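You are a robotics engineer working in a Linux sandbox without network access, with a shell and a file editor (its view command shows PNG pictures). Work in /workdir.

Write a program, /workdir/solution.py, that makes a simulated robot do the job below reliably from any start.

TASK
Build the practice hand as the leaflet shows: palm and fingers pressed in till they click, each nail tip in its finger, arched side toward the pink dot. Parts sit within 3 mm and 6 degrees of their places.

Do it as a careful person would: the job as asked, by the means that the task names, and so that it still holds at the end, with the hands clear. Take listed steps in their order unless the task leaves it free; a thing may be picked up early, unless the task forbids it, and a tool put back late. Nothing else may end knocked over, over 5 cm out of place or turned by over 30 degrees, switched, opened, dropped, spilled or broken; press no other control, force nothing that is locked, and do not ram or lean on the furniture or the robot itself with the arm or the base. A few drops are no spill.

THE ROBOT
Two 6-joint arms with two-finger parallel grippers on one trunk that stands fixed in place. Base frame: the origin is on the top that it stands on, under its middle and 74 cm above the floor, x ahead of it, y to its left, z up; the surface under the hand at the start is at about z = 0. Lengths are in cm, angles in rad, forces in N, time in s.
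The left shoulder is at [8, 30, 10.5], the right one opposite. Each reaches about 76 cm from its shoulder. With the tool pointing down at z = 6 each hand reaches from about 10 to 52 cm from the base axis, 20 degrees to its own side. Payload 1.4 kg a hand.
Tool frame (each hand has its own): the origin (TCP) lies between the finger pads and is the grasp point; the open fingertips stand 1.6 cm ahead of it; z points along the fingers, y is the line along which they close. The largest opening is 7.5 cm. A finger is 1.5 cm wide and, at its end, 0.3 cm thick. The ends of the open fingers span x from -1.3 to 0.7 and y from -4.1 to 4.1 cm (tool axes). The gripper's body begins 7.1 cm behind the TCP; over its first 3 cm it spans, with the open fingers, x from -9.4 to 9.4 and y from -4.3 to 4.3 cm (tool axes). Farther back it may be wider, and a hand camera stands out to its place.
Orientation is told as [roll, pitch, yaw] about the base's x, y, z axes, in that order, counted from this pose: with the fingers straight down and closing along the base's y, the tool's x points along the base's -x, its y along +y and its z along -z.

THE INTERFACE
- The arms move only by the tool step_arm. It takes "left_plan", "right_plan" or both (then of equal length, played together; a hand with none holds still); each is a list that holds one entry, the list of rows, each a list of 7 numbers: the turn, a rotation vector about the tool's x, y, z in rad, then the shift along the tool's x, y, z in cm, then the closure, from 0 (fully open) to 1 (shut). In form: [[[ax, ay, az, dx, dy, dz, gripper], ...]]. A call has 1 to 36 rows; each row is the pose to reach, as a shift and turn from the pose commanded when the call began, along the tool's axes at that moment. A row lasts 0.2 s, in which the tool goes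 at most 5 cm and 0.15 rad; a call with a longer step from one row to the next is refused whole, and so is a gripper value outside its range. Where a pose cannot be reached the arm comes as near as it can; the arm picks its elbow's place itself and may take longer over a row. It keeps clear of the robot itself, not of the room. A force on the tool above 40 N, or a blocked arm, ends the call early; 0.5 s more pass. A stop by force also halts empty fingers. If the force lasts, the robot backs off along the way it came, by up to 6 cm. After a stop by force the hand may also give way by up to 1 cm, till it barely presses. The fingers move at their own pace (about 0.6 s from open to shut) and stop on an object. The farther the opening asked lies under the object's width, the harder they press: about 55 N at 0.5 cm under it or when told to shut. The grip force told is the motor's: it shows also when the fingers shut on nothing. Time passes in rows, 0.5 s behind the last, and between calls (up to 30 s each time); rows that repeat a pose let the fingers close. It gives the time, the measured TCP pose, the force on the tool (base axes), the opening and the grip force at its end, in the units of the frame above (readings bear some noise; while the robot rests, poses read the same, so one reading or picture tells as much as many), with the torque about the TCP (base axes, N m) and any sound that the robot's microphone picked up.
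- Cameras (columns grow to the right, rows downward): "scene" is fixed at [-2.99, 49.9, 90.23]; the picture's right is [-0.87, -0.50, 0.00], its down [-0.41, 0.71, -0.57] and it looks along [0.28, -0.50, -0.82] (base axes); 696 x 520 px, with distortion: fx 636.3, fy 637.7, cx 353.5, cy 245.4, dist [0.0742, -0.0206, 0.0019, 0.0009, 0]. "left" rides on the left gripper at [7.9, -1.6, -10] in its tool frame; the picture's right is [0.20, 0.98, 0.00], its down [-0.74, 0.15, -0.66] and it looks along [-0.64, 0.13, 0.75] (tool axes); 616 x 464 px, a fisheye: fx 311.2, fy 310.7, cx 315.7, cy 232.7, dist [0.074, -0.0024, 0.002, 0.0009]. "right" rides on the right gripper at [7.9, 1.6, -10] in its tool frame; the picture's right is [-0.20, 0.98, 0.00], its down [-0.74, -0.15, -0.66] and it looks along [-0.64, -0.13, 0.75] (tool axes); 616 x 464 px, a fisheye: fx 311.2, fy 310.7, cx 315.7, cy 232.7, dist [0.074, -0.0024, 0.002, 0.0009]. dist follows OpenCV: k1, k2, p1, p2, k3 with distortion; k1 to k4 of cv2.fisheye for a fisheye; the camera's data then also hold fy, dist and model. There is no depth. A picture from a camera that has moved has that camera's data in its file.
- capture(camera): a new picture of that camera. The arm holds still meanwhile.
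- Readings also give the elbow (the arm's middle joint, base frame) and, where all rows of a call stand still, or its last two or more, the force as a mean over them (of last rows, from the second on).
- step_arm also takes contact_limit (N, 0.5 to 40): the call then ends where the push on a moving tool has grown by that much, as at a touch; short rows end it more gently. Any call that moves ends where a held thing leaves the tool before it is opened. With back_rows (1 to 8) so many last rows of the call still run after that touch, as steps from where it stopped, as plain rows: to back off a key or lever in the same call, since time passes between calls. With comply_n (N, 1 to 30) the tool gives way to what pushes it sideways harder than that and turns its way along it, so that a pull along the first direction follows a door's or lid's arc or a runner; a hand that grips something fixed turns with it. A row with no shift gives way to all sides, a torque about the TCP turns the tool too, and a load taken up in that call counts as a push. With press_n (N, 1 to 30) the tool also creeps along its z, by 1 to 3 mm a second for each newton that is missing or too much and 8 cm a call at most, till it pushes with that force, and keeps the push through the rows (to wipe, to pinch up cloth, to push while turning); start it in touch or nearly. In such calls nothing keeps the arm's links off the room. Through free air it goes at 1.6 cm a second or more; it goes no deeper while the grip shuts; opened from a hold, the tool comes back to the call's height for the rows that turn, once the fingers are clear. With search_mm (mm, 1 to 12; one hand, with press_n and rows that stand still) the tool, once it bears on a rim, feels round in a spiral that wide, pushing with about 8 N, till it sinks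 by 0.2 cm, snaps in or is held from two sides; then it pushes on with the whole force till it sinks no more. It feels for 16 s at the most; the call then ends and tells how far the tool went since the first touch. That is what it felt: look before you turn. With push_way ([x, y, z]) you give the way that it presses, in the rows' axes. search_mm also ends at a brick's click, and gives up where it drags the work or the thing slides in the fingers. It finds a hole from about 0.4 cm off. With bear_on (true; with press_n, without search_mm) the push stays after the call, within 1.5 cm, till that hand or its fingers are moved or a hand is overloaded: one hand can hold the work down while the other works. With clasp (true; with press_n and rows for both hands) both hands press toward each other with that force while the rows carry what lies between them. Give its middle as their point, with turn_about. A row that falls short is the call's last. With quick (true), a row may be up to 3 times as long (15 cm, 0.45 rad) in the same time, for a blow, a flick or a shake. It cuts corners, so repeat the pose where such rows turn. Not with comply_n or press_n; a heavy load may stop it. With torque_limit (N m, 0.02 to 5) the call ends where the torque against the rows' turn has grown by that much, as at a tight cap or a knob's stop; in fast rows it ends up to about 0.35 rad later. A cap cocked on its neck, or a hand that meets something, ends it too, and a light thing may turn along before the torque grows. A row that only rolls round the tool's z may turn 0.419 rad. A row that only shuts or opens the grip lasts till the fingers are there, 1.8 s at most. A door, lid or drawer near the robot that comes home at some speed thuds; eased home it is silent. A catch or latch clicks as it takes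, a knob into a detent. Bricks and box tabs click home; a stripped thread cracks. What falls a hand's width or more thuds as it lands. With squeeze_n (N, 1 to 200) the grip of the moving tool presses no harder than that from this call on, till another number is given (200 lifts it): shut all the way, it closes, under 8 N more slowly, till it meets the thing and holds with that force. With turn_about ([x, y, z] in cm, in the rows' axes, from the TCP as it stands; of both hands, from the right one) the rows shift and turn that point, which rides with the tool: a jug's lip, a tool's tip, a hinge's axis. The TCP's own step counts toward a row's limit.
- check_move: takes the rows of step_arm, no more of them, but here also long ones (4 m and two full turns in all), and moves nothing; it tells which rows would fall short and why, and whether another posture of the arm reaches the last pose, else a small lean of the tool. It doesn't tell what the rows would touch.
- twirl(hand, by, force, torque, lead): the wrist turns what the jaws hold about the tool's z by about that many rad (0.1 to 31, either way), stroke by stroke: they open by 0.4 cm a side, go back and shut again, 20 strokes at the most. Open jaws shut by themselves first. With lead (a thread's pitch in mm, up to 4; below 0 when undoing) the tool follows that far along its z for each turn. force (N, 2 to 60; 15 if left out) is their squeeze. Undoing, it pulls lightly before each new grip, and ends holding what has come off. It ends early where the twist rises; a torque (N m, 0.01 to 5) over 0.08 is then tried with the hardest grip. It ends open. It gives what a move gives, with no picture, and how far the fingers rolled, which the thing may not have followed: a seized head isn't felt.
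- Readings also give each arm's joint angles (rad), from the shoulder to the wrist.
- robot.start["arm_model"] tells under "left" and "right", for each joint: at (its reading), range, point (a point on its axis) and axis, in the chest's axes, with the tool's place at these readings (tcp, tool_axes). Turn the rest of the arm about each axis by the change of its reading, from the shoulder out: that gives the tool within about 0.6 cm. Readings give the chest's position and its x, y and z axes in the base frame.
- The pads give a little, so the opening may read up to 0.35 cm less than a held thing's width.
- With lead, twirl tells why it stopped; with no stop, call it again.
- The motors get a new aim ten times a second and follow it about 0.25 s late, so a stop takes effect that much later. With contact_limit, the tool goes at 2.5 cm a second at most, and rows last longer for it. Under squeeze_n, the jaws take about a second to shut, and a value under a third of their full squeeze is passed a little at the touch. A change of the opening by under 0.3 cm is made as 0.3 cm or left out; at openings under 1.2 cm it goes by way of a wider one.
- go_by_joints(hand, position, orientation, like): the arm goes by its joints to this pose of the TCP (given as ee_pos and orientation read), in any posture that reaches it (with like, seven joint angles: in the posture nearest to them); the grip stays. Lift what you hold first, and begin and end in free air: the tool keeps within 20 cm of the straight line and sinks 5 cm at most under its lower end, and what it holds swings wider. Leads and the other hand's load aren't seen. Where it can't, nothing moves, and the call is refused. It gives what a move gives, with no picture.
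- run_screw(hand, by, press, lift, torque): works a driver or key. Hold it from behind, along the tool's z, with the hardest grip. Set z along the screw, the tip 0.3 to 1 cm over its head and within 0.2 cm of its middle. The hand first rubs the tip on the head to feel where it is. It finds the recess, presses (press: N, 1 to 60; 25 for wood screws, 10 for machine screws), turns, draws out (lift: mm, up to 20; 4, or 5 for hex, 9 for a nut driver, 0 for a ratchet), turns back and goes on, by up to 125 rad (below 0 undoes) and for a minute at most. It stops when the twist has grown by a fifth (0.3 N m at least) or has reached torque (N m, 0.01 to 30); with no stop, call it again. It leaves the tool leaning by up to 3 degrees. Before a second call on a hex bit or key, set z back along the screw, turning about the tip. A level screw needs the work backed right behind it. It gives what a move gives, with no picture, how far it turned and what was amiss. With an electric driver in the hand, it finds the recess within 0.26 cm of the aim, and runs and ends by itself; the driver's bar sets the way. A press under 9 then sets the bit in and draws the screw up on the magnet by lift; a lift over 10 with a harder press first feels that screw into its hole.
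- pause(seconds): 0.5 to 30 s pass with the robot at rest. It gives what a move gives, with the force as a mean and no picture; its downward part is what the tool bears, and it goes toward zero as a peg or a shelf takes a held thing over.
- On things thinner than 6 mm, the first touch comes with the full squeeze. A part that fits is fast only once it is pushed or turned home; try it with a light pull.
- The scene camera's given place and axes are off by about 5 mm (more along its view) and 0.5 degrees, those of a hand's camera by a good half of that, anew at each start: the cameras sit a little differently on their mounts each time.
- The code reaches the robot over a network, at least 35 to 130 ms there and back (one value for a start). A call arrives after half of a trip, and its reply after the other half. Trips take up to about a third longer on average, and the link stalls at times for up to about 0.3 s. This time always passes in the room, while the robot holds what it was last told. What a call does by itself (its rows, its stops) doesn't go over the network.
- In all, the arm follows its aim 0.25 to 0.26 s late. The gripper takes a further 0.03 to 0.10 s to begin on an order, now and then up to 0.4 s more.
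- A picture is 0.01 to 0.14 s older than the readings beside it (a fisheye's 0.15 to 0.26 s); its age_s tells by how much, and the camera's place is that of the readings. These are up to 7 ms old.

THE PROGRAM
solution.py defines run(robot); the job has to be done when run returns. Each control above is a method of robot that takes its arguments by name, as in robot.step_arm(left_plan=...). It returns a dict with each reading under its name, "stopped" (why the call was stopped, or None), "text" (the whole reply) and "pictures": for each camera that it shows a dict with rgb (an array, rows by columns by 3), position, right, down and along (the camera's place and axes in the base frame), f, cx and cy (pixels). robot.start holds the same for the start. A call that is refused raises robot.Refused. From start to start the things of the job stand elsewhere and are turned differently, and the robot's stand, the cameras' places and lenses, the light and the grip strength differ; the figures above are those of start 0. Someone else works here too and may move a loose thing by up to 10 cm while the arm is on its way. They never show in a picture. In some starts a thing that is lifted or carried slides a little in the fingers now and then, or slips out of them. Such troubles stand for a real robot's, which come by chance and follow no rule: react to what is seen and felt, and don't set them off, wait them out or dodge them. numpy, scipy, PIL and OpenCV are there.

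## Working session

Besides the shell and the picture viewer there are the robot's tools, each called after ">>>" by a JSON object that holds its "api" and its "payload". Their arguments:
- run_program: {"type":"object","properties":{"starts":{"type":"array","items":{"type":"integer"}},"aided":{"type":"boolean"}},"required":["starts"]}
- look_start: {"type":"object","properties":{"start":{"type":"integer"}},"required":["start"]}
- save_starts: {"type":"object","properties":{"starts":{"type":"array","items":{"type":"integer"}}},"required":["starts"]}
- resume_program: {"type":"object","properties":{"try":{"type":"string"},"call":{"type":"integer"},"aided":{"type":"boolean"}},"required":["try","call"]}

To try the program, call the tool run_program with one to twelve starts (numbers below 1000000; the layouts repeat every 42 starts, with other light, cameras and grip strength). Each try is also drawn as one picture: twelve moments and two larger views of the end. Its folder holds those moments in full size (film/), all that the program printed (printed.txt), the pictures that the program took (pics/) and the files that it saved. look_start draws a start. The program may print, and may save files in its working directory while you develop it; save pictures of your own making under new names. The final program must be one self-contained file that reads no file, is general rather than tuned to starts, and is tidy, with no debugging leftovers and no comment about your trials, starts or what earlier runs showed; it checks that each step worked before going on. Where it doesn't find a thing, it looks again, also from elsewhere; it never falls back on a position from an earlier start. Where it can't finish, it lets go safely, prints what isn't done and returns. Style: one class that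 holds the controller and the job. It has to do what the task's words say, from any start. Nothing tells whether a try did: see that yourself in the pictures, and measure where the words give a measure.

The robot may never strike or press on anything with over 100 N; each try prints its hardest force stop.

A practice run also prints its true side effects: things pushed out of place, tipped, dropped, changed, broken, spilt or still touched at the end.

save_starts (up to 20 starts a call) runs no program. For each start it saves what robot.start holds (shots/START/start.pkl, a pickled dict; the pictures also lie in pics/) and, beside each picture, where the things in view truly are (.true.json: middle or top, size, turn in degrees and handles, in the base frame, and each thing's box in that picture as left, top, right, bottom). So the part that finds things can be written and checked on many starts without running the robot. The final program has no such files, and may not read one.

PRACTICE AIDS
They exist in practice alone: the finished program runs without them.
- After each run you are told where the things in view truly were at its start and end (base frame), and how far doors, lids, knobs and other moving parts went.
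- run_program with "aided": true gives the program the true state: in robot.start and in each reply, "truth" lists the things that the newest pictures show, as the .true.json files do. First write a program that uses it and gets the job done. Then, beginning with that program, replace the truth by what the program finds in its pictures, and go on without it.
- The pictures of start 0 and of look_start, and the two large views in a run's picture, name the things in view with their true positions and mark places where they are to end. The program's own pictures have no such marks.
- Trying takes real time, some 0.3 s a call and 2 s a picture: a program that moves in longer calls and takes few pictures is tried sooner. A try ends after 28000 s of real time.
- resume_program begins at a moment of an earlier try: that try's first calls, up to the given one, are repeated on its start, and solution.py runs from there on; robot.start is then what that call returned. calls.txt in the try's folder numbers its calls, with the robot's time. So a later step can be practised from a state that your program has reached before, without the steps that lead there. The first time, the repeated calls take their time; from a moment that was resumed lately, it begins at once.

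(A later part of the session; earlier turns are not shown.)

```bash
cd /workdir/dev; cat p30_vision.py p35_search.py
```

```text
# ---------------------------------------------------------------- fitting shapes to pictures

OPPONENT = np.array([[0.3, 0.5, 0.2], [1.6, -1.6, 0], [0.5, 0.5, -1.0]], np.float32)


def chroma(rgb):
    r, g, b = np.moveaxis(np.log(np.maximum(rgb, 0) + 4), -1, 0)
    return np.stack([r - g, (r + g) / 2 - b], -1)


def likeness(rgb, tones):
    """How well colours go with tones, from 0 to 1; lenient, for light and shade."""
    want = TONES[tones]
    return 1 / (1 + (norm(chroma(rgb) - want) / (0.13 + 0.35 * norm(want))) ** 4)


def sample(image, pixels):
    xy = np.asarray(pixels, np.float32)
    return cv2.remap(image, xy[..., 0], xy[..., 1], cv2.INTER_CUBIC, borderMode=cv2.BORDER_REPLICATE)


def subset(points, keep):
    return SimpleNamespace(**{key: value[keep] for key, value in vars(points).items()})


def outline(pic, mesh, T, gap):
    """Points, `gap` pixels apart, on the outline and the creases of a mesh at T in the camera's frame."""
    corners = app(T, mesh.corners)
    front = (((mesh.normals @ T[:3, :3].T) * corners[mesh.faces[:, 0]]).sum(1) < 0)[mesh.sides]
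    rim = front[:, 0] != front[:, 1]
    edge = np.flatnonzero((rim | (mesh.sharp & front[:, 0])) & (mesh.tones != UNSEEN))
    ends = corners[mesh.edges[edge]]
    lengths = norm(np.diff(project(pic, ends), axis=1))[:, 0] * (ends[..., 2].min(1) > 1)
    marks = np.r_[0, np.cumsum(lengths)]
    gap = max(gap, marks[-1] / 450)
    at = np.arange(gap / 2, marks[-1], gap)
    k = np.searchsorted(marks, at) - 1
    share, edge, a, b = ((at - marks[k]) / lengths[k])[:, None], edge[k], ends[k, 0], ends[k, 1]
    point = a + (b - a) * share
    pixel = project(pic, point)
    normal = unit(project(pic, point + 0.01 * unit(b - a)) - pixel)[:, ::-1] * [1, -1]
    face = corners[mesh.faces[np.where(front[edge, 0], *mesh.sides[edge].T)]].mean(1)
    normal *= -np.sign(((project(pic, point + 0.01 * unit(face - point)) - pixel) * normal).sum(1))[:, None]
    points = SimpleNamespace(point=point, local=app(inv(T), point), pixel=pixel, normal=normal, edge=edge,
                             share=share, tone=mesh.tones[edge], rim=rim[edge])
    return subset(points, in_picture(pic, pixel))


def depth(directions, mesh, T):
    """The distance along unit rays to a mesh; infinite where they miss it."""
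    corners, result = app(T, mesh.corners), np.full(len(directions), np.inf)
    middle = (corners.max(0) + corners.min(0)) / 2
    beyond = middle @ middle - norm(corners - middle).max() ** 2
    near = np.flatnonzero(directions @ middle > np.sqrt(beyond)) if beyond > 0 else np.arange(len(directions))
    if len(near):
        normals, faces = mesh.normals @ T[:3, :3].T, corners[mesh.faces]
        offsets = (normals * faces[:, 0]).sum(1)
        normals, faces, offsets = normals[offsets < 0], faces[offsets < 0], offsets[offsets < 0]
        walls, d = np.cross(faces, np.roll(faces, -1, 1)).astype(np.float32), directions[near].astype(np.float32)
        i, j = np.nonzero((d @ walls[:, 0].T <= 0) & (d @ walls[:, 1].T <= 0) & (d @ walls[:, 2].T <= 0))
        np.minimum.at(result, near[i], offsets[j] / np.minimum((d[i] * normals[j]).sum(1), -1e-9))
    return result


def behind_balls(points, balls):
    """Which points are hidden from the origin; both may come in stacks."""
    along = unit(points) @ np.swapaxes(balls[..., :3], -1, -2)
    clear = (norm(balls[..., :3]) ** 2 - balls[..., 3] ** 2)[..., None, :]
    return ((along > 0) & (along < norm(points)[..., None]) & (along ** 2 > clear)).any(-1)


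def seen_outline(item, gap=3.0):
    """The outline of an item, without what other things hide or nearly hide."""
    pic = item.pic
    points = outline(pic, item.mesh, item.T, gap)
    if len(points.point):
        points = subset(points, depth(unit(points.point), item.mesh, item.T) > norm(points.point) - 0.1)
        points = subset(points, ~behind_balls(points.point, pic["balls"]))
    beside = rays(pic, np.vstack([points.pixel + side * points.normal for side in (-2.5, 2.5)]))
    nearest = np.full(len(beside), np.inf)
    for other in pic["items"]:
        if other is not item:
            nearest = np.minimum(nearest, depth(beside, other.mesh, other.T))
    return subset(points, nearest.reshape(2, -1).min(0) > norm(points.point) - 0.3)


def edge_worth(points, inner, outer, contrast, plain):
    """How much steps of colour look like the edges that are expected at these points."""
    tone, rim = points.tone[:, None], points.rim[:, None]
    inside, outside = likeness(inner, tone), likeness(outer, tone)
    fits = np.where(rim, inside * (1 - 0.6 * outside * (tone != GREY)), np.maximum(inside, outside))
    return contrast ** 2 / (contrast ** 2 + plain ** 2) * (0.1 + 0.9 * fits)


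def find_edges(pic, points, reach):
    """Adds to each point the four best steps of colour across its line: offsets in pixels, and worth."""
    steps = np.arange(-reach - 2, reach + 2.01, 0.5)
    line = points.pixel[:, None] + steps[:, None] * points.normal[:, None]
    along = (points.normal[:, ::-1] * [-1, 1])[:, None]
    profile = sum(sample(pic["soft"], line + k * along) for k in (-1, 0, 1)) / 3
    colours, at = profile @ OPPONENT.T, (steps[3:] + steps[:-3])[1:-1] / 2
    rise = norm(colours[:, 3:] - colours[:, :-3])
    contrast = (rise / ((colours[:, 3:, 0] + colours[:, :-3, 0]) / 2 + 25))[:, 1:-1]
    contrast *= (rise[:, 1:-1] > rise[:, :-2]) & (rise[:, 1:-1] >= rise[:, 2:])
    i, k = np.arange(len(rise))[:, None], np.argsort(-contrast * np.exp(-0.5 * (at / reach) ** 2), axis=1)[:, :4]
    a, b, c = rise[i, k], rise[i, k + 1], rise[i, k + 2]
    points.offsets = at[k] + 0.25 * np.clip((a - c) / np.minimum(a - 2 * b + c, -1e-6), -2, 2)
    worth = edge_worth(points, profile[i, np.maximum(k - 2, 0)], profile[i, np.minimum(k + 7, len(steps) - 1)],
                       contrast[i, k], 0.05)
    points.worth = worth * np.sqrt(contrast[i, k] / (contrast[i, k].max(1, keepdims=True) + 1e-6))


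def pixel_rates(pic, T, local):
    """Where points of a body appear, and how fast they move there with a small motion of the body."""
    point = app(T, local)
    pixel = project(pic, point)
    rates = np.stack([project(pic, point + 1e-3 * axis) - pixel for axis in T[:3, :3].T], -1) * 1e3
    return pixel, np.concatenate([rates, np.cross(local[:, None], rates)], -1)


def misfit(item, sigma):
    """For each point: how far off its edge lies, how sure that is, and the rates for the item's motion."""
    points = item.points
    pixel, rates = pixel_rates(item.pic, item.T, points.local)
    offsets = points.offsets - ((pixel - points.pixel) * points.normal).sum(1)[:, None]
    odds = points.worth * np.exp(-0.5 * (offsets / sigma) ** 2)
    total = odds.sum(1)
    return ((odds ** 2 * offsets).sum(1) / ((odds ** 2).sum(1) + 1e-12), total / (total + 0.15),
            np.einsum("ni,nij->nj", points.normal, rates))


def best_shift(item, points, spread):
    """The shift in the picture, within a 2 x 2 covariance, that lays an outline best on edges."""
    reach = min(3 * np.sqrt(np.linalg.eigvalsh(spread)[1]), 60)
    step = max(1.5, reach / 16)
    shifts = np.stack(grid(*[np.arange(-(reach // step), reach // step + 1) * step] * 2), -1)
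    far = ((shifts @ np.linalg.inv(spread)) * shifts).sum(1)
    shifts, far = shifts[far < 10], far[far < 10]
    points = subset(points, slice(None, None, 1 + len(points.point) // 100))
    inner, outer = (sample(item.pic["soft"], (points.pixel + side * points.normal)[:, None] + shifts)
                    for side in (-0.5 - step, 0.5 + step))
    contrast = norm((inner - outer) @ OPPONENT.T) / ((inner + outer) @ OPPONENT[0] / 2 + 25)
    return shifts[np.argmax(edge_worth(points, inner, outer, contrast, 0.12).mean(0) - 0.008 * far)]


def fit_items(items, expected, spread):
    """Moves items onto the edges in their pictures.

    Their motions (six numbers each) are known beforehand as a mean and a covariance. Gives the
    fitted motions and the weight that the pictures lend them; each item gets a score from 0 to 1.
    """
    starts, motions, size = [item.T for item in items], np.zeros(len(expected)), len(expected)
    slots = [slice(k, k + 6) for k in range(0, size, 6)]

    def carry():
        for item, start, slot in zip(items, starts, slots):
            item.T = start @ nudge(motions[slot])

    unsure, reach = spread.copy(), 2.0
    for item, slot in zip(items, slots):
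        points = seen_outline(item, 4.0)
        if len(points.point) < 12:
            continue
        rates = pixel_rates(item.pic, item.T, points.local)[1]
        mean = rates.mean(0)
        blur = mean @ unsure[slot, slot] @ mean.T + 0.5 * np.eye(2)
        if np.trace(blur) > 2.5 ** 2:
            gain = unsure[:, slot] @ mean.T @ np.linalg.inv(blur + np.eye(2))
            motions += gain @ best_shift(item, points, blur)
            unsure -= gain @ mean @ unsure[slot]
            carry()
        reach = max(reach, 2.5 * np.sqrt(np.einsum("nij,jk,nik->", rates, unsure[slot, slot], rates) / len(rates)))
    for reach in [r for r in (12, 6) if r < 1.7 * reach] + [3, 2]:
        for item in items:
            item.points = seen_outline(item, 4.0 if reach > 2 else 2.5)
            if len(item.points.point):
                find_edges(item.pic, item.points, reach)
        for sigma in np.geomspace(reach / 2, max(reach / 6, 0.6), 4):
            weight, pull = np.zeros((size, size)), np.zeros(size)
            for item, slot in zip(items, slots):
                if len(item.points.point):
                    off, sure, rates = misfit(item, sigma)
                    rates = np.c_[rates, item.points.rim]
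                    weighted = rates.T * sure / (1.5 * sigma) ** 2
                    H, b = weighted @ rates, weighted @ off
                    swell = H[:6, 6] / (H[6, 6] + 1 / 0.25 ** 2)
                    weight[slot, slot], pull[slot] = H[:6, :6] - np.outer(swell, H[6, :6]), b[:6] - swell * b[6]
            motions = expected + spread @ np.linalg.solve(np.eye(size) + weight @ spread,
                                                          pull + weight @ (motions - expected))
            carry()
    for item in items:
        item.count = len(item.points.point)
        item.score = misfit(item, 0.8)[1].mean() if item.count else 0.0
    return motions, weight


# ---------------------------------------------------------------- searching pictures
# A picture is laid flat on the table, and the shadow that a shape would cast from the camera is slid over it.

CELL = 1 / 3
TABLE_X, TABLE_Y = np.arange(-2, 76, CELL), np.arange(-51, 58, CELL)


def greenness(rgb):
    red, yellow = np.moveaxis(chroma(rgb), -1, 0)
    return np.clip((-red - 0.035) / 0.05, 0, 1) * (abs(yellow) < 0.25)


def evidence(rgb, tone):
    """Up to 1 where colours speak for a thing of a tone, and -1 where they show the bare table."""
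    green = greenness(rgb)
    if tone == GREY:
        return np.clip((90 - rgb.mean(-1)) / 20, 0, 1) * (norm(chroma(rgb)) < 0.25) * (1 - green) - green
    nearest = norm(chroma(rgb)[..., None, :] - TONES).argmin(-1) == tone
    like = likeness(rgb, tone) * (0.6 + 0.4 * nearest)
    return like - green * (1 - like)


def cloud(mesh, tone):
    """Points all over the faces of a mesh that have a tone."""
    rng, faces = np.random.default_rng(0), mesh.corners[mesh.faces[np.unique(mesh.sides[mesh.tones == tone])]]
    areas = norm(np.cross(faces[:, 1] - faces[:, 0], faces[:, 2] - faces[:, 0])) / 2
    k = rng.choice(len(faces), int(22 * areas.sum()), p=areas / areas.sum())
    return np.einsum("ni,nij->nj", rng.dirichlet([1, 1, 1], len(k)), faces[k])


def shadow_score(signs, points, eye, seed, reach):
    """Slides the shadow of points, set about a cell, over a map of evidence: the best score and cell."""
    points = points + [TABLE_X[seed[0]], TABLE_Y[seed[1]], 0]
    flat = eye[:2] + (points[:, :2] - eye[:2]) * eye[2] / np.maximum(eye[2] - points[:, 2:], 3)
    cells = np.rint((flat - [TABLE_X[0], TABLE_Y[0]]) / CELL).astype(int)
    low, size = cells.min(0) - 4, np.ptp(cells, axis=0) + 9
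    shadow = np.zeros(size, np.float32)
    shadow[tuple((cells - low).T)] = 1
    shadow = cv2.morphologyEx(shadow, cv2.MORPH_CLOSE, np.ones((3, 3)))
    band = cv2.dilate(shadow, np.ones((7, 7))) - cv2.dilate(shadow, np.ones((3, 3)))
    shadow = cv2.blur(shadow, (3, 3)) * shadow
    window = cv2.warpAffine(signs, np.c_[np.eye(2), reach - low[::-1]], (size[::-1] + 2 * reach).tolist())
    scores = (cv2.matchTemplate(window, shadow, cv2.TM_CCORR) / shadow.sum()
              - 0.7 * cv2.matchTemplate(np.maximum(window, 0), band, cv2.TM_CCORR) / band.sum())
    return scores.max(), seed + np.unravel_index(scores.argmax(), scores.shape) - reach


def candidates(signs, kind, eye):
    """Scores and poses at which a thing may lie, by a map of evidence."""
    points = cloud(kind.mesh, kind.tone)
    middle, size = points.mean(0), np.ptp(points, axis=0).max()
    mass = cv2.GaussianBlur(np.maximum(signs, 0), (0, 0), size / 5 / CELL)
    least, yaws, found = 0.15 * len(points) / 22 / size ** 2, np.radians(range(0, 360, 10)), []
    for _ in range(7):
        seed = np.array(np.unravel_index(mass.argmax(), mass.shape))
        if mass.max() < least:
            break
        cv2.circle(mass, seed[::-1].tolist(), int(0.6 * size / CELL), 0, -1)
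        for rest in kind.rests:
            poses = pose(rz(yaws)) @ shift(*-app(rest, middle)[:2], 0) @ rest
            tried = [shadow_score(signs, app(T, points), eye, seed, int((2 + 0.3 * size) / CELL)) for T in poses]
            scores = np.array([score for score, _ in tried])
            peaks = np.flatnonzero(scores >= np.max([np.roll(scores, k) for k in range(-4, 5)], 0))
            found += [(scores[k], shift(*(tried[k][1] * CELL + [TABLE_X[0], TABLE_Y[0]]), 0) @ poses[k]) for k in peaks]
            if scores.max() < 0.2:
                break
    best = max([score for score, _ in found], default=0)
    return sorted([find for find in found if find[0] > max(0.35, best - 0.2)], key=lambda find: -find[0])[:32]
```

```bash
cd /workdir/dev; cat p50_control.py
```

```text
# ---------------------------------------------------------------- the robot and its job

# What an arm's readings leave out, joint by joint: a fixed offset, give under torque, slack and a
# rest that changes with posture; then the shift and turn of its base. Means and deviations.
ARM_ERROR = np.array([[0] * 6, [1, 1, 0.5, 3, 5, 1], [-2.2, 0, 0, -0.2, 0, -1], [0] * 6, [0] * 6]) / 1000
ARM_DOUBT = np.array([[20, 25, 30, 35, 35, 35], [0.5, 0.5, 0.5, 1.5, 2, 1], [0.8] * 6, [1.5, 1.5, 1.5, 3, 3, 3],
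                      [800, 800, 800, 15, 15, 15]]) / 1000
FRICTION_LAG = np.array([[5, 5, 5, 7, 7, 10], [0, 1.7, 1.9, 7, 7, 0]]) / 1000  # rad unloaded, and per N m
PICTURE_DOUBT = np.array([0.012] * 3 + [0.002] * 3)
HANDOVER_COST = 2.5
GRIP_FORCES, TOP_FORCES, LONGEST_LEAD = (10, 15, 19, 23, 27), (15, 20, 24, 28, 32, 36), 24.0
UNSEATED = np.diag(np.square([0.05, 0.05, 0.2, 0.05, 0.05, 0.05]))
SLIGHT = np.diag(np.square([0.1, 0.1, 0.02, 0.01, 0.01, 0.02]))


class Trouble(Exception):
    """A step went wrong, and is to be tried again; a grave one counts as several tries."""

    def __init__(self, text, weight=1):
        super().__init__(text)
        self.weight = weight


class HandBuilder:
    """Drives both arms, keeps an estimate of where everything is, and builds the practice hand."""

    def __init__(self, robot):
        self.robot, self.rng = robot, np.random.default_rng(0)
        self.spread = np.zeros((0, 0))  # covariance of all that is estimated
        self.arms, self.things, self.cameras = {}, {}, {}
        for hand in SIDE:
            arm = SimpleNamespace(name=hand, error=ARM_ERROR.copy(), slot=self.new_slot(ARM_DOUBT.ravel()),
                                  q=None, aim=None, closure=0.0, opening=FULL_OPENING, held=None, hold=None,
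                                  synced=False, friction=np.outer([-1, 1], np.ones(6)), lead=np.zeros(6))
            self.arms[hand] = arm
            self.cameras[hand] = self.new_body(hand, None, arm, nominal_mount(hand), [0.25] * 3 + [0.004] * 3)
        for name, shape in KINDS.items():
            self.things[name] = self.new_body(name, shape)
        for name, (rack, T) in RACKED.items():
            self.put(self.things[name], self.things[rack], T, IN_SEAT)
        self.unseen = [LOW_THINGS, LEAFLET_ZONE, *CORNER_WALLS]  # what may stand in the way, for all that is known
        self.shunned = []  # hands and tool poses at which something went wrong
        self.sounds, self.fit = [], None
        self.lenses = robot.start["pictures"]
        self.gains = {name: np.ones(3) for name in self.cameras}
        self.read(robot.start)

    # ------------------------------------------------------------ the estimate

    def new_slot(self, doubt):
        size = len(self.spread)
        self.spread = np.pad(self.spread, (0, len(doubt)))
        self.spread[size:, size:] = np.diag(np.square(doubt))
        return slice(size, size + len(doubt))

    def new_body(self, name, kind, parent=None, T=None, doubt=(0,) * 6):
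        """Something with a pose T on its parent (a body, an arm or the table); None while it isn't found."""
        return SimpleNamespace(name=name, kind=kind, parent=parent, T=T, slot=self.new_slot(doubt),
                               sure=False, merit=0.0, home=False, maybe_seated=False, last=np.array([32.0, 0, 0]))

    def put(self, body, parent, T, doubt):
        """Sets a body anew; its doubt is six deviations or a covariance, in its own frame."""
        body.parent, body.T = parent, T
        self.spread[body.slot] = self.spread[:, body.slot] = 0
        self.loosen(body, doubt)

    def loosen(self, body, doubt):
        self.spread[body.slot, body.slot] += doubt if np.ndim(doubt) == 2 else np.diag(np.square(doubt))

    def lay(self, body, T, far, turned, rolled=0.01):
        """Sets a body on the table, unsure by `far` along it, `turned` about the upright, `rolled` about its own z."""
        into = np.kron(np.eye(2), T[:3, :3].T)
        doubt = into @ np.diag(np.square([far, far, 0.015, 0.004, 0.004, turned])) @ into.T
        doubt[5, 5] += rolled ** 2
        self.put(body, None, T, doubt)

    def lose(self, thing):
        thing.last = self.where(thing)[:3, 3]
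        thing.parent, thing.T, thing.sure, thing.home = None, None, False, False

    def is_arm(self, body):
        return any(body is arm for arm in self.arms.values())

    def other(self, arm):
        return self.arms[OTHER[arm.name]]

    @staticmethod
    def error_terms(arm, q, lag):
        ones = np.ones_like(q)
        return np.stack([ones, weight_torque(arm.name, q) - STIFFNESS * lag, ones * np.tanh(lag / 0.004), ones], -2)

    def true_joints(self, arm, q, lag=0.0):
        return q + (self.error_terms(arm, q, lag) * arm.error[:4]).sum(-2)

    @staticmethod
    def base_error(arm):
        base = shift(*shoulder(arm.name))
        return base @ nudge(arm.error[4]) @ inv(base)

    def tool_pose(self, arm, q, lag=0.0):
        return self.base_error(arm) @ fk(arm.name, self.true_joints(arm, q, lag))

    def joints_for(self, arm, T, lag=0.0):
        """The joint readings at which the tool truly stands at T."""
        q = ik(arm.name, inv(self.base_error(arm)) @ T)
        return q - (self.error_terms(arm, q - arm.error[0], lag) * arm.error[:4]).sum(-2)

    def where(self, body):
        if body is None:
            return np.eye(4)
        if self.is_arm(body):
            return self.tool_pose(body, body.q, body.aim - body.q)
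        return self.where(body.parent) @ body.T

    def sway(self, body):
        """How a body moves in the base frame with each estimated number."""
        if body is None:
            return np.zeros((6, len(self.spread)))
        if self.is_arm(body):
            rates, lag = self.sway(None), body.aim - body.q
            joints = jacobian(body.name, self.true_joints(body, body.q, lag), np.zeros(3))
            rates[:, body.slot] = np.hstack([joints * term for term in self.error_terms(body, body.q, lag)]
                                            + [adjoint(shift(*shoulder(body.name)))])
            return rates
        rates = self.sway(body.parent)
        rates[:, body.slot] += adjoint(self.where(body))
        return rates

    def relative_sway(self, body, reference):
        return adjoint(inv(self.where(body))) @ (self.sway(body) - self.sway(reference))

    def correct(self, change):
        for arm in self.arms.values():
            arm.error = arm.error + change[arm.slot].reshape(5, 6)
        for body in [*self.cameras.values(), *self.things.values()]:
            if body.T is not None:
                body.T = body.T @ nudge(change[body.slot])

    def found(self):
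        return [thing for thing in self.things.values() if self.is_found(thing)]

    def is_found(self, body):
        return body is None or self.is_arm(body) or (body.T is not None and self.is_found(body.parent))

    # ------------------------------------------------------------ seeing

    def capture(self, name):
        return self.develop(name, self.robot.capture(camera=name)["pictures"][name])

    def develop(self, name, pic):
        soft = cv2.GaussianBlur(pic["rgb"].astype(np.float32), (0, 0), 0.6)
        return dict(pic, name=name, soft=soft * self.gains[name].astype(np.float32))

    def stage(self, pic):
        """Lists in a picture all that is expected in it, in the camera's frame."""
        into = inv(self.where(self.cameras[pic["name"]]))
        shapes = [(arm, gripper_mesh(arm.opening)) for arm in self.arms.values()]
        shapes += [(thing, thing.kind.mesh) for thing in self.found()]
        pic["items"] = [SimpleNamespace(body=body, mesh=mesh, T=into @ self.where(body), pic=pic)
                        for body, mesh in shapes]
        balls = [self.arm_balls(arm, arm.q)[JAW_BALLS:] for arm in self.arms.values() if arm.name != pic["name"]]
        pic["balls"] = carried(into, np.vstack(balls + [filled(FIXTURES[:2])]))
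        return pic["items"]

    def match(self, pics, bodies, moved_by=None):
        """Fits bodies to pictures that were taken as the robot now stands; the estimate stays as it is."""
        items = [item for pic in pics for item in self.stage(pic) if any(item.body is body for body in bodies)
                 and in_picture(pic, project(pic, app(item.T, item.mesh.corners[::3]))).any()]
        fit = SimpleNamespace(items=items, change=np.zeros(len(self.spread)), gained=0.0, strain=0.0)
        if items:
            A = np.vstack([self.relative_sway(item.body, self.cameras[item.pic["name"]]) for item in items])
            shared = self.spread @ A.T
            spread = A @ shared + np.diag(np.tile(PICTURE_DOUBT ** 2, len(items)))
            expected = np.zeros(len(A)) if moved_by is None else -A @ moved_by
            motions, weight = fit_items(items, expected, spread)
            pull = np.linalg.solve(spread, motions - expected)
            fit.change, fit.strain = shared @ pull - (0 if moved_by is None else moved_by), pull @ (motions - expected)
            fit.gained = shared @ np.linalg.solve(np.eye(len(A)) + weight @ spread, weight) @ shared.T
        return fit

    def accept(self, fit):
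        self.correct(fit.change)
        self.spread = self.spread - fit.gained
        self.spread = (self.spread + self.spread.T) / 2

    # ------------------------------------------------------------ free space

    def arm_balls(self, arm, q, openings=None):
        gripper = gripper_balls(arm.name, *(openings or [arm.opening]))
        q, base = self.true_joints(arm, q), self.base_error(arm)
        links = link_balls(arm.name, q)
        links[..., :3] = links[..., :3] @ base[:3, :3].T + base[:3, 3]
        return np.concatenate([carried(base @ fk(arm.name, q), gripper), links], -2)

    def rides_on(self, body, carrier):
        return body is carrier or (body is not None and not self.is_arm(body) and self.rides_on(body.parent, carrier))

    def obstacles(self, arm, ignore=()):
        things = [t for t in self.found() if not self.rides_on(t, arm) and not any(t is i for i in ignore)]
        return FIXTURES + self.unseen + [s for thing in things for s in placed(thing.kind.prisms, self.where(thing))]

    def room(self, arm, q, ignore=(), openings=None, partner=None):
        """The gap that postures leave to the table, the things, the other arm and the arm's own upper part."""
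        other = self.other(arm)
        jaws, body, upper, fore = np.split(self.arm_balls(arm, q, openings), [-LINK_BALLS - BODY_BALLS, -LINK_BALLS, 4 - LINK_BALLS], -2)
        if arm.held is not None and not any(arm.held is i for i in ignore):
            jaws = np.concatenate([carried(self.tool_pose(arm, q) @ arm.held.T, arm.held.kind.balls), jaws], -2)
        hand = np.concatenate([jaws[..., ::3, :], body], -2)[..., None, :]
        upper = np.concatenate([upper, fore[..., :1, :]], -2)[..., None, :, :]
        own = (norm(hand[..., :3] - upper[..., :3]) - hand[..., 3] - upper[..., 3]).min((-1, -2))
        balls = np.concatenate([jaws, np.concatenate([body, fore], -2) + [0, 0, 0, 0.7]], -2)
        partner = self.arm_balls(other, other.q) if partner is None else partner
        return np.min([gap_to_table(balls), gap_to_prisms(balls, self.obstacles(arm, ignore), 3.0),
                       gap_to_balls(balls, partner, 3.0), own], 0)

    # ------------------------------------------------------------ moving

    def read(self, reply):
        self.reply = reply
        self.sounds += re.findall("snap|pop|thud", str(reply.get("heard")))
        for hand, arm in self.arms.items():
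            R = Rotation.from_euler("xyz", reply[hand + "_orientation"]).as_matrix() @ DOWN
            q, arm.opening = ik(hand, pose(R, reply[hand + "_ee_pos"])), reply[hand + "_grip_width"]
            if arm.q is not None:
                keep, rest = np.exp(-max(norm(q - arm.q) - 0.004, 0) / 0.8), np.arange(18, 24) + arm.slot.start
                arm.error[3] *= keep
                self.spread[rest] *= keep
                self.spread[:, rest] *= keep
                self.spread[rest, rest] += (1 - keep ** 2) * ARM_DOUBT[3] ** 2
            arm.q = q
            if not arm.synced:
                arm.aim, arm.lead = q, np.zeros(6)
        return reply

    def sync(self, arm):
        """Gives the arm its present pose as its aim, so that later rows count from a known pose."""
        T = fk(arm.name, arm.q)
        try:
            reply = self.robot.go_by_joints(hand=arm.name, position=T[:3, 3].tolist(),
                                            orientation=Rotation.from_matrix(T[:3, :3] @ DOWN).as_euler("xyz").tolist())
        except self.robot.Refused:
            return
        arm.aim, arm.synced = arm.q, not reply["stopped"]
        self.read(reply)

    def play(self, aims, **options):
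        """Sends rows of joint aims, by hand; tells whether all of them were played."""
        for hand in aims:
            if not self.arms[hand].synced:
                self.sync(self.arms[hand])
        aims = {hand: self.short_rows(self.arms[hand], rows) for hand, rows in aims.items()}
        count = max(len(rows) for rows in aims.values())
        for first in range(0, count, 36):
            plans = {}
            for hand, rows in aims.items():
                arm = self.arms[hand]
                rows = rows[np.minimum(np.arange(first, min(first + 36, count)), len(rows) - 1)]
                steps = twist(inv(fk(hand, arm.aim)) @ fk(hand, rows))
                plans[hand + "_plan"] = [np.c_[steps[:, 3:], steps[:, :3], np.full(len(rows), arm.closure)].tolist()]
                arm.aim = rows[-1]
            reply = self.robot.step_arm(**plans, **options)
            whole = not reply["stopped"] and not any(re.search("out of reach|leant on", key) and hand in key
                                                     for key in reply for hand in aims)
            for hand in aims:
                self.arms[hand].synced &= whole
            self.read(reply)
            self.check_holds()
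            if not whole:
                return False
        return True

    def check_holds(self):
        for arm in self.arms.values():
            part, stopped = arm.held, str(self.reply["stopped"])
            if part is not None and (arm.opening < arm.hold.width - 0.9 or ("left the tool" in stopped and f"({arm.name} " in stopped)):
                arm.held = arm.hold = None
                if part.parent is arm:
                    self.lose(part)
                    raise Trouble(f"the {part.name} slipped out of the {arm.name} hand")

    @staticmethod
    def short_rows(arm, rows):
        """Splits the rows that would step too far."""
        rows = np.vstack([arm.aim, rows])
        T = fk(arm.name, rows)
        steps = twist(inv(T[:-1]) @ T[1:])
        sizes = np.maximum(norm(steps[:, :3]) / 4.9, norm(steps[:, 3:]) / 0.147)
        parts = np.where(sizes < 1, 1, np.ceil(1.3 * sizes)).astype(int)
        return np.vstack([np.linspace(a, b, n + 1)[1:] for a, b, n in zip(rows, rows[1:], parts)])

    @staticmethod
    def paced(arm, way, pace):
        """Rows along a way through joint space, easing in and out; at pace 1 they are nearly the longest allowed."""
        way = np.vstack([way[:1]] + [between(a, b, 0.02) for a, b in zip(way, way[1:])])
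        T = fk(arm.name, way)
        steps = twist(inv(T[:-1]) @ T[1:])
        costs = np.max([norm(steps[:, :3]) / 4.2, norm(steps[:, 3:]) / 0.125, abs(np.diff(way, axis=0)).max(1) / 0.16], 0)
        marks = np.r_[0, np.cumsum(costs + 1e-9)]
        count = int(np.ceil(marks[-1] / pace)) + 2
        speeds = np.minimum(np.minimum(np.arange(1, count + 1), np.arange(count, 0, -1)) * 0.5, 1)
        speeds[[0, -1]] = 0.35
        at = np.cumsum(speeds) / speeds.sum() * marks[-1]
        return np.stack([np.interp(at, marks, joint) for joint in way.T], -1)

    @staticmethod
    def lags(arm, q):
        """How far friction holds each joint back on its way down and on its way up."""
        return arm.friction * (FRICTION_LAG[0] + FRICTION_LAG[1] * abs(weight_torque(arm.name, q)))

    def led(self, arm, rows):
        """Aims that run ahead of the wanted joint angles by what friction holds each joint back."""
        aims, last = [], arm.q
        arm.lead = np.clip(arm.aim - arm.q, *self.lags(arm, arm.q))
        for q in rows:
            arm.lead = np.clip(arm.lead + 6 * (q - last), *self.lags(arm, q))
            aims.append(q + arm.lead)
            last = q
        return aims

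    def follow(self, ways, pace=1.0, hold=2, learn=True):
        """Takes arms from where they are along ways through joint space; if hindered, they back off."""
        aims, moving, tracks = {}, {}, {}
        for hand, way in ways.items():
            arm = self.arms[hand]
            if not arm.synced:
                self.sync(arm)
            way = np.vstack([arm.q, way])
            moving[hand], tracks[hand] = way[-1] - way[-2], self.paced(arm, way, pace)
            rows = self.led(arm, tracks[hand])
            aims[hand] = rows + rows[-1:] * hold
        whole = self.play(aims)
        for hand in () if whole else ways:
            reached = norm(tracks[hand] - self.arms[hand].q).argmin()
            self.play({hand: tracks[hand][reached::-1][:int(5 / pace)]})
        for hand in ways if whole and learn else ():
            arm = self.arms[hand]
            seen = np.clip(abs(arm.friction) * (arm.aim - arm.q) / self.lags(arm, arm.q), 0.3, 2)
            for friction, share, sign in zip(arm.friction, seen, (-1, 1)):
                friction += 0.2 * (sign * share - friction) * (sign * moving[hand] > 0.03)
        return whole

    def rest_postures(self, arm):
        s = SIDE[arm.name]
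        return np.array([[yaw * s, q2, q3, q4, 0, 0] for yaw in (0.5, 0, -0.5)
                         for q2, q3, q4 in ((-0.5, 1.6, 1.0), (0.0, 1.1, 1.2))])

    def route(self, arm, goal):
        ends = self.tool_pose(arm, np.array([arm.q, goal]))
        exits = self.joints_for(arm, np.vstack([shift(0, 0, up) @ ends @ shift(0, 0, -back)
                                                for up, back in ((0, 4), (0, 8), (4, 0), (8, 0), (5, 5))]))
        vias = np.vstack([exits[margin(exits) > 0.05], self.rest_postures(arm)])
        return find_route(arm.q, goal, lambda q: self.room(arm, q), vias, self.rng)

    def park(self, arm):
        rest = self.rest_postures(arm)[0]
        if abs(arm.q - rest).max() > 0.05:
            way, other = self.route(arm, rest), self.other(arm)
            if way is None and other.held is None:
                clear = self.route(other, self.rest_postures(other)[0])
                way = clear and self.follow({other.name: clear}) and self.route(arm, rest)
            if not way or not self.follow({arm.name: way}, hold=0, learn=False):
                raise Trouble(f"the {arm.name} arm can't go to its rest")

    def travel(self, arm, goal, onward=()):
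        """Takes an arm to a posture; the other makes way if it stands near that or the onward postures."""
        other = self.other(arm)
        if margin(goal) < -0.01 or self.room(arm, goal, partner=NOBODY) < -0.1:
            raise Trouble(f"no room for the {arm.name} arm")
        balls = self.arm_balls(arm, np.vstack([goal, *onward]))
        if other.held is None and gap_to_balls(balls, self.arm_balls(other, other.q)).min() < 2.5:
            self.park(other)
        way = self.route(arm, goal)
        if way is None and other.held is None:
            self.park(other)
            way = self.route(arm, goal)
        if way is None:
            raise Trouble(f"no free way for the {arm.name} arm")
        if not self.follow({arm.name: way}):
            raise Trouble(f"the {arm.name} arm was stopped: {self.reply['stopped']}")

    def line(self, arm, *corners):
        """Joint angles that take the tool straight from pose to pose, beginning where it is."""
        poses = [self.where(arm)]
        for corner in corners:
            start, step = poses[-1], twist(inv(poses[-1]) @ corner)
            count = 1 + int(norm(step[:3]) / 0.5 + norm(step[3:]) / 0.05)
            poses += list(start @ nudge(np.linspace(0, 1, count + 1)[1:, None] * step))
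        return np.clip(self.joints_for(arm, np.array(poses[1:])), LOW, HIGH)

    def glide(self, arm, *corners, pace=0.2):
        if not self.follow({arm.name: self.line(arm, *corners)}, pace, learn=False):
            raise Trouble(f"the {arm.name} arm didn't get all the way")

    def ready_jaws(self, arm, opening):
        """Opens or shuts empty jaws where they meet nothing."""
        if abs(opening - arm.opening) > 0.2:
            if self.room(arm, arm.q, openings=list(np.linspace(arm.opening, opening, 4))) < 0.8:
                self.park(arm)
            self.set_jaws(arm, opening)

    def set_jaws(self, arm, opening):
        arm.closure = float(np.clip(1 - opening / FULL_OPENING, 0, 1))
        self.play({arm.name: [arm.aim] * 2})
```

```bash
cd /workdir/dev; cat p55_look.py p57_find.py
```

```text
    # ------------------------------------------------------------ looking

    def balance(self, pic):
        """Sets a camera's white from the green of the table."""
        x, y = grid(np.arange(5.0, 55), np.arange(-45.0, 55))
        pixels = project(pic, app(inv(self.where(self.cameras[pic["name"]])), np.c_[x, y, 0 * x]))
        colours = sample(cv2.blur(pic["rgb"].astype(np.float32), (5, 5)), pixels[None, in_picture(pic, pixels)])[0]
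        colours = colours[colours[:, 1] > 0.6 * np.percentile(colours[:, 1], 90)]
        redness = chroma(colours)[:, 0]
        table = np.median(colours[redness < np.percentile(redness, 10) + 0.06], 0)
        red, yellow = TONES[TABLE]
        self.gains[pic["name"]] = (124 * np.exp([red, 0, red / 2 - yellow]) - 4) / table

    def calibrate_cameras(self):
        """Finds how each hand's camera sits from its own jaws, at two openings."""
        for closure in (0.5, 0.0):
            for arm in self.arms.values():
                arm.closure = closure
            self.play({hand: [arm.aim] * 5 for hand, arm in self.arms.items()})
            for hand, arm in self.arms.items():
                pic = self.capture(hand)
                for _ in range(2):
                    self.accept(self.match([pic], [arm]))

    def share_seen(self, arm, eyes, points, hiding):
        """For camera poses, the share of the points that neither the gripper nor the given balls hide."""
        local, pic = app(inv(eyes), points), self.lenses[arm.name]
        seen = in_picture(pic, project(pic, local), 20) & ~behind_balls(local, carried(inv(eyes), hiding))
        for opening in (arm.opening - 0.8, arm.opening + 0.8):
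            ahead = depth(unit(local).reshape(-1, 3), gripper_mesh(opening), inv(self.cameras[arm.name].T))
            seen &= ahead.reshape(seen.shape) > norm(local)
        return seen.mean(-1)

    def viewpoints(self, arm, points, reach, dips, ignore=(), partner=None, count=4000):
        """Free postures whose camera looks at some points: joints, camera poses and the share seen."""
        heading, dip, roll, far, x, y = self.rng.uniform([-np.pi, dips[0], -np.pi, reach[0], -0.15, -0.25],
                                                         [np.pi, dips[1], np.pi, reach[1], 0.5, 0.25], (count, 6)).T
        R = rz(heading) @ ry(dip + np.pi / 2) @ rz(roll)
        eyes = pose(R @ rx(-x) @ ry(y), points.mean(0) - far[:, None] * R[:, :, 2])
        q = self.joints_for(arm, eyes @ inv(self.cameras[arm.name].T))
        k = np.flatnonzero(margin(q) > 0.08)[:400]
        k = k[self.room(arm, q[k], partner=None if partner is None else np.vstack(partner)) > 2.5][:150] if len(k) else k
        if not len(k):
            return q[k], eyes[k], far[k]
        other = self.other(arm)
        hiding = [carried(self.where(t), t.kind.balls) for t in self.found() if not any(t is i for i in ignore)]
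        hiding = np.vstack(hiding + [self.arm_balls(other, other.q) if partner is None else partner[1]])
        hiding = hiding[norm(hiding[:, :3] - points.mean(0)) < reach[1] + 4]
        return q[k], eyes[k], self.share_seen(arm, eyes[k], points, hiding)

    def settle(self):
        self.read(self.robot.pause(seconds=0.6))

    def watch(self, arm, points, reach, dips, ignore=(), partner=None, prefer=None):
        """Takes an arm's camera to where it sees some points well; prefer(ways) rates the sides to look from."""
        q, eyes, share = self.viewpoints(arm, points, reach, dips, ignore, partner, 8000)
        ways = eyes[:, :3, 3] - points.mean(0)
        merit = 3 * share - 0.06 * norm(ways) - 0.1 * norm(q - arm.q) + (prefer(unit(ways)) if prefer else 0)
        for k in np.argsort(-merit)[:4]:
            if share[k] > 0.5:
                way = self.route(arm, q[k])
                if way is not None:
                    return self.follow({arm.name: way})
        return False

    @staticmethod
    def quality(fit, *bodies):
        """How well the outlines of bodies lie on edges, from 0 to 1; a short outline counts for less."""
        items = [item for item in fit.items if any(item.body is body for body in bodies)]
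        return sum(item.score * item.count for item in items) / (6 + sum(item.count for item in items))

    def recognise(self, pics, body, about, doubt, tries=6):
        """Takes in what pictures show of a body and those about it; `doubt` is how far it may have moved."""
        spread, T, best = self.spread, body.T, None
        for attempt in range(tries):
            self.spread = spread.copy()
            self.loosen(body, doubt * (0.03 if attempt == 0 else 1))
            body.T = T @ nudge(self.rng.multivariate_normal(np.zeros(6), doubt) * (attempt > 1))
            fit = self.match(pics, [body, *about])
            merit = self.quality(fit, body) - 0.03 * (attempt > 0)
            if best is None or merit > best[0]:
                best = merit, fit, self.spread, body.T
            if best[0] > 0.62 and (attempt > 0 or fit.strain < 30):
                break
        merit, fit, self.spread, body.T = best
        self.seen(pics, fit, body, attempt)  # DEV
        if merit < 0.4:
            self.spread, body.T = spread, T
            return False
        self.accept(fit)
        self.fit = fit
        return True

    def shows(self, body):
        """Whether the latest pictures leave it open that a body is where it is thought to be."""
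        items = [item for item in self.fit.items if item.body is body]
        return sum(item.count for item in items) < 40 or self.quality(self.fit, body) > 0.3

    def study(self, arms, body, about, doubt, tries=6):
        self.settle()
        return self.recognise([self.capture(arm.name) for arm in arms], body, about, doubt, tries)

    def family(self, body):
        """The things that belong with a body: all that stands on the same thing on the table."""
        while body.parent is not None and not self.is_arm(body.parent):
            body = body.parent
        return [thing for thing in self.found() if self.rides_on(thing, body)]

    # ------------------------------------------------------------ finding

    def hidden(self, pic, points):
        """Pixels of points, and which of them are out of sight."""
        into = inv(self.where(self.cameras[pic["name"]]))
        balls = [self.arm_balls(arm, arm.q)[:JAW_BALLS if arm.name == pic["name"] else None] for arm in self.arms.values()]
        balls += [carried(self.where(thing), thing.kind.balls) for thing in self.found()] + [filled(FIXTURES[:6])]
        balls = carried(into, np.vstack(balls) + [0, 0, 0, 0.35]).astype(np.float32)
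        local = app(into, points).astype(np.float32)
        pixels = project(pic, local)
        hidden = ~in_picture(pic, pixels) | (local[:, 2] < 1)
        for k in np.array_split(np.flatnonzero(~hidden), 20):
            hidden[k] = behind_balls(local[k], balls)
        return pixels, hidden

    def lay_found(self, thing, T, far, turned):
        self.lay(thing, T, far, turned, 2.5 * turned if hasattr(thing.kind, "slot") else 0.01)

    def toward_dot(self, pic, T):
        """Turns a pose of the stand to where its pink dot shows; None if it doesn't."""
        poses = T @ pose(rz(np.radians(range(0, 360, 3))))
        points = app(inv(self.where(self.cameras[pic["name"]])) @ poses, oval(0.5, 0.9, 1.37, 0, -4.42, 8))
        pink = likeness(sample(pic["soft"], project(pic, points)), PINK).mean(1)
        return poses[pink.argmax()] if pink.max() > 0.4 else None

    def search(self, pic, things, near=None):
        """Looks for things on the table in a picture, all over it or within 14 cm of a point.

        Earlier finds vie with the new ones, unless the picture shows their place from near by.
        """
        eye, shape = self.where(self.cameras[pic["name"]])[:3, 3], (len(TABLE_X), len(TABLE_Y))
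        before = [thing.T if thing.parent is None else None for thing in things]
        for thing in things:
            thing.T, thing.sure = None, False

        def out_of_sight(points):
            pixels, hidden = self.hidden(pic, points)
            return pixels, hidden | (norm(points - eye) > 2 * eye[2]) | (near is not None and norm(points - near) > 14)

        pixels, hidden = out_of_sight(np.stack(grid(TABLE_X, TABLE_Y, [0.0]), -1))
        colours, finds = sample(pic["soft"], pixels.reshape(*shape, 2)), []
        for thing, last in zip(things, before):
            if last is not None and (near is None or out_of_sight(app(last, thing.kind.balls[:, :3]))[1].mean() > 0.3):
                finds.append((thing.merit * (near is None), 1.0, thing, last))
            signs = (evidence(colours, thing.kind.tone) * ~hidden.reshape(shape)).astype(np.float32)
            tried = candidates(signs, thing.kind, eye)
            for score, T in [(score, self.toward_dot(pic, T)) for score, T in tried[:3]] if thing.name == "stand" else tried:
                if T is not None:
                    self.lay_found(thing, T, 0.3, 0.12)
                    shown = self.family(thing)
                    fit = self.match([pic], shown)
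                    quality = np.mean([self.quality(fit, thing), self.quality(fit, *shown)])
                    finds.append((score + 2 * quality, quality, thing, T @ nudge(fit.change[thing.slot])))
            thing.T = None
        for merit, quality, thing, T in sorted(finds, key=lambda find: -find[0]):
            taken = [s for other in self.found() for s in placed(other.kind.prisms, self.where(other))]
            if thing.T is None and quality > 0.58 and gap_to_prisms(carried(T, thing.kind.balls), taken) > -0.4:
                self.lay_found(thing, T, 0.4, 0.05)
                thing.merit = merit
        self.searched(pic, things, finds)  # DEV

    def search_leaflet(self, pic):
        """The leaflet is a printed sheet that leans back from an edge with bare table before it."""
        light, green = np.log(pic["soft"].mean(-1) + 15), greenness(pic["soft"])
        printed = cv2.blur((abs(cv2.GaussianBlur(light, (0, 0), 2.5) - light) > 0.1).astype(np.float32), (31, 31))
        signs = np.dstack([(1 - green) * np.clip(15 * printed - 0.3, -0.3, 1) - green, green]).astype(np.float32)
        x, up = grid(np.linspace(-20, 20, 7), [0.8, 4, 9, 15])
        sheet = np.c_[x, np.outer(up, [np.sin(0.47), np.cos(0.47)])]
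        border = np.vstack([np.c_[np.linspace(-21, 21, 12), np.full(12, -1.0), np.zeros(12)],
                            [[x, y, 0] for x in (-22.5, 22.5) for y in (0, 1, 2)]])
        into, best = inv(self.where(self.cameras[pic["name"]])), np.array([54, 0, -np.pi / 2])
        for spans, counts in (([21, 45, 0.9], (29, 37, 25)), ([2, 4, 0.1], (11, 11, 11))):
            places = best + np.stack(grid(*[np.linspace(-span, span, n) for span, n in zip(spans, counts)]), -1)
            poses, scores = pose(rz(places[:, 2]), places * [1, 1, 0]), 0
            for layer, points in enumerate((sheet, border)):
                pixels = project(pic, app(into @ poses, points))
                scores = scores + (sample(signs, pixels)[..., layer] * in_picture(pic, pixels)).mean(1)
            best = places[scores.argmax()]
        return scores.max(), poses[scores.argmax()]

    def find_leaflet(self):
        best = (0.0, shift(54, -15, 0) @ pose(rz(-np.pi / 2)))
        for arm in [self.arms["right"], self.arms["left"]] * 2:
            points = app(best[1], np.stack(grid([-23, -10, 10, 23], [0], [0, 10]), -1))
            if self.watch(arm, points, (32, 48), (0.3, 0.9), prefer=lambda ways: -ways @ best[1][:3, 1]):
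                self.settle()
                pic = self.capture(arm.name)
                best = max(best, self.search_leaflet(pic), key=lambda find: find[0])
                self.leaflet_seen(pic, best)  # DEV
            self.park(arm)
            if best[0] > 1.6:
                break
        if best[0] > 1.2:
            self.lay(self.things["leaflet"], best[1], 1.0, 0.04)
            self.unseen = [s for s in self.unseen if s is not LEAFLET_ZONE]

    def look_at(self, points, reach, dips, ignore=(), prefer=None):
        """A picture of some points by the nearest free hand that can see them; None if none can."""
        for arm in sorted(self.arms.values(), key=lambda arm: norm(points.mean(0) - shoulder(arm.name))):
            if arm.held is None:
                self.park(self.other(arm))
                self.ready_jaws(arm, max(arm.opening, 3.0))
                if self.watch(arm, points, reach, dips, ignore, prefer=prefer):
                    self.settle()
                    return self.capture(arm.name)
        return None

    def hunt(self, things, first):
        """Looks over the table from one place after another, beginning near a point, till things are found."""
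        spots = sorted(np.stack(grid([14.0, 34, 54], [-36.0, -12, 12, 36], [0]), -1), key=lambda spot: norm(spot - first))
        for spot in [first * [1, 1, 0]] + spots * 2:
            missing = [thing for thing in things if thing.T is None]
            pic = missing and self.look_at(spot + oval(10, 10, 0, count=8), (26, 36), (0.8, 1.5))
            missing += [t for t in self.found() if t.parent is None and not t.sure and t.kind.tone != GREY
                        and any(t.kind.tone == lost.kind.tone for lost in missing)]
            for group in ([t for t in missing if not t.kind.holds], [t for t in missing if t.kind.holds]):
                if pic and group:
                    self.search(pic, group)

    def locate(self, part):
        """Makes sure of a part's place from near by, and hunts for it if it isn't there."""
        def there(pic):
            return (self.is_found(part) and (part is root or self.recognise([pic], root, self.family(root), SLIGHT))
                    and self.recognise([pic], part, self.family(part), SLIGHT))

        for attempt in range(6):
            root = part.parent or part
            if not self.is_found(root):
                self.hunt([root], root.last)
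            if not self.is_found(root):
                break
            root.last = self.where(root)[:3, 3]
            pic = self.look_at(app(self.where(part), part.kind.balls[:, :3]), (16, 24 + 3 * attempt),
                               (0.6, 1.4) if part is root else (0.35, 0.8), self.family(part))
            if pic is None:
                continue
            if part is root or not there(pic):
                twins = [t for t in self.found() if t.parent is None and t is not root and hasattr(t.kind, "slot")]
                self.search(pic, [root] + twins * hasattr(root.kind, "slot"), root.last)
                if not there(pic):
                    if attempt >= 2 and part is not root and self.is_found(part):
                        self.lose(part)
                    continue
            root.sure = True
            return
        raise Trouble(f"the {part.name} wasn't found", 5)

    def calibrate_arm(self, arm):
        """Learns an arm's errors by looking at the stand from several sides."""
        stand, sides = self.things["stand"], []
        for _ in range(9):
            points = app(self.where(stand), np.vstack([oval(6, 6, 1, count=8), [[0, 0, 7], [0, -4.4, 1.5]]]))
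            if len(sides) < 5 and self.watch(arm, points, (20, 30), (0.5, 1.4), [stand], prefer=lambda ways: 2 * np.min(
                    [norm(ways - side) for side in sides or [-Z]], 0)):
                self.settle()
                pic = self.capture(arm.name)
                fit = self.match([pic], [stand])
                self.correct(fit.change)
                again = self.match([pic], [stand], fit.change)
                print('   cal', arm.name, '%.2f %.0f' % (self.quality(again, stand), again.strain))  # DEV
                if self.quality(again, stand) > 0.55:
                    self.accept(again)
                    sides.append(unit(self.where(self.cameras[arm.name])[:3, 3] - points.mean(0)))
                else:
                    self.correct(-fit.change)
        self.park(arm)

    def survey(self):
        """Calibrates the cameras and the arms, and finds all the things."""
        for hand in SIDE:
            self.balance(self.develop(hand, self.lenses[hand]))
        self.follow({hand: np.vstack([self.line(arm, shift(-3, 0, 5) @ self.where(arm)), self.rest_postures(arm)[0]])
                     for hand, arm in self.arms.items()})
        self.calibrate_cameras()
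        stand = self.things["stand"]
        self.hunt([stand], np.array([32.0, 8, 0]))
        if stand.T is None:
            raise Trouble("the stand wasn't found")
        self.lay(stand, stand.T, 2.5, 0.08)
        self.unseen = [LOW_THINGS, LEAFLET_ZONE, *placed([BACK_WALL], stand.T)]
        for arm in self.arms.values():
            self.park(self.other(arm))
            self.calibrate_arm(arm)
        stand.sure = True
        self.find_leaflet()
        self.hunt([thing for thing in self.things.values() if thing.parent is None and thing.name != "leaflet"], stand.T[:3, 3])
        self.unseen = [s for s in self.unseen if s is not LOW_THINGS]
```

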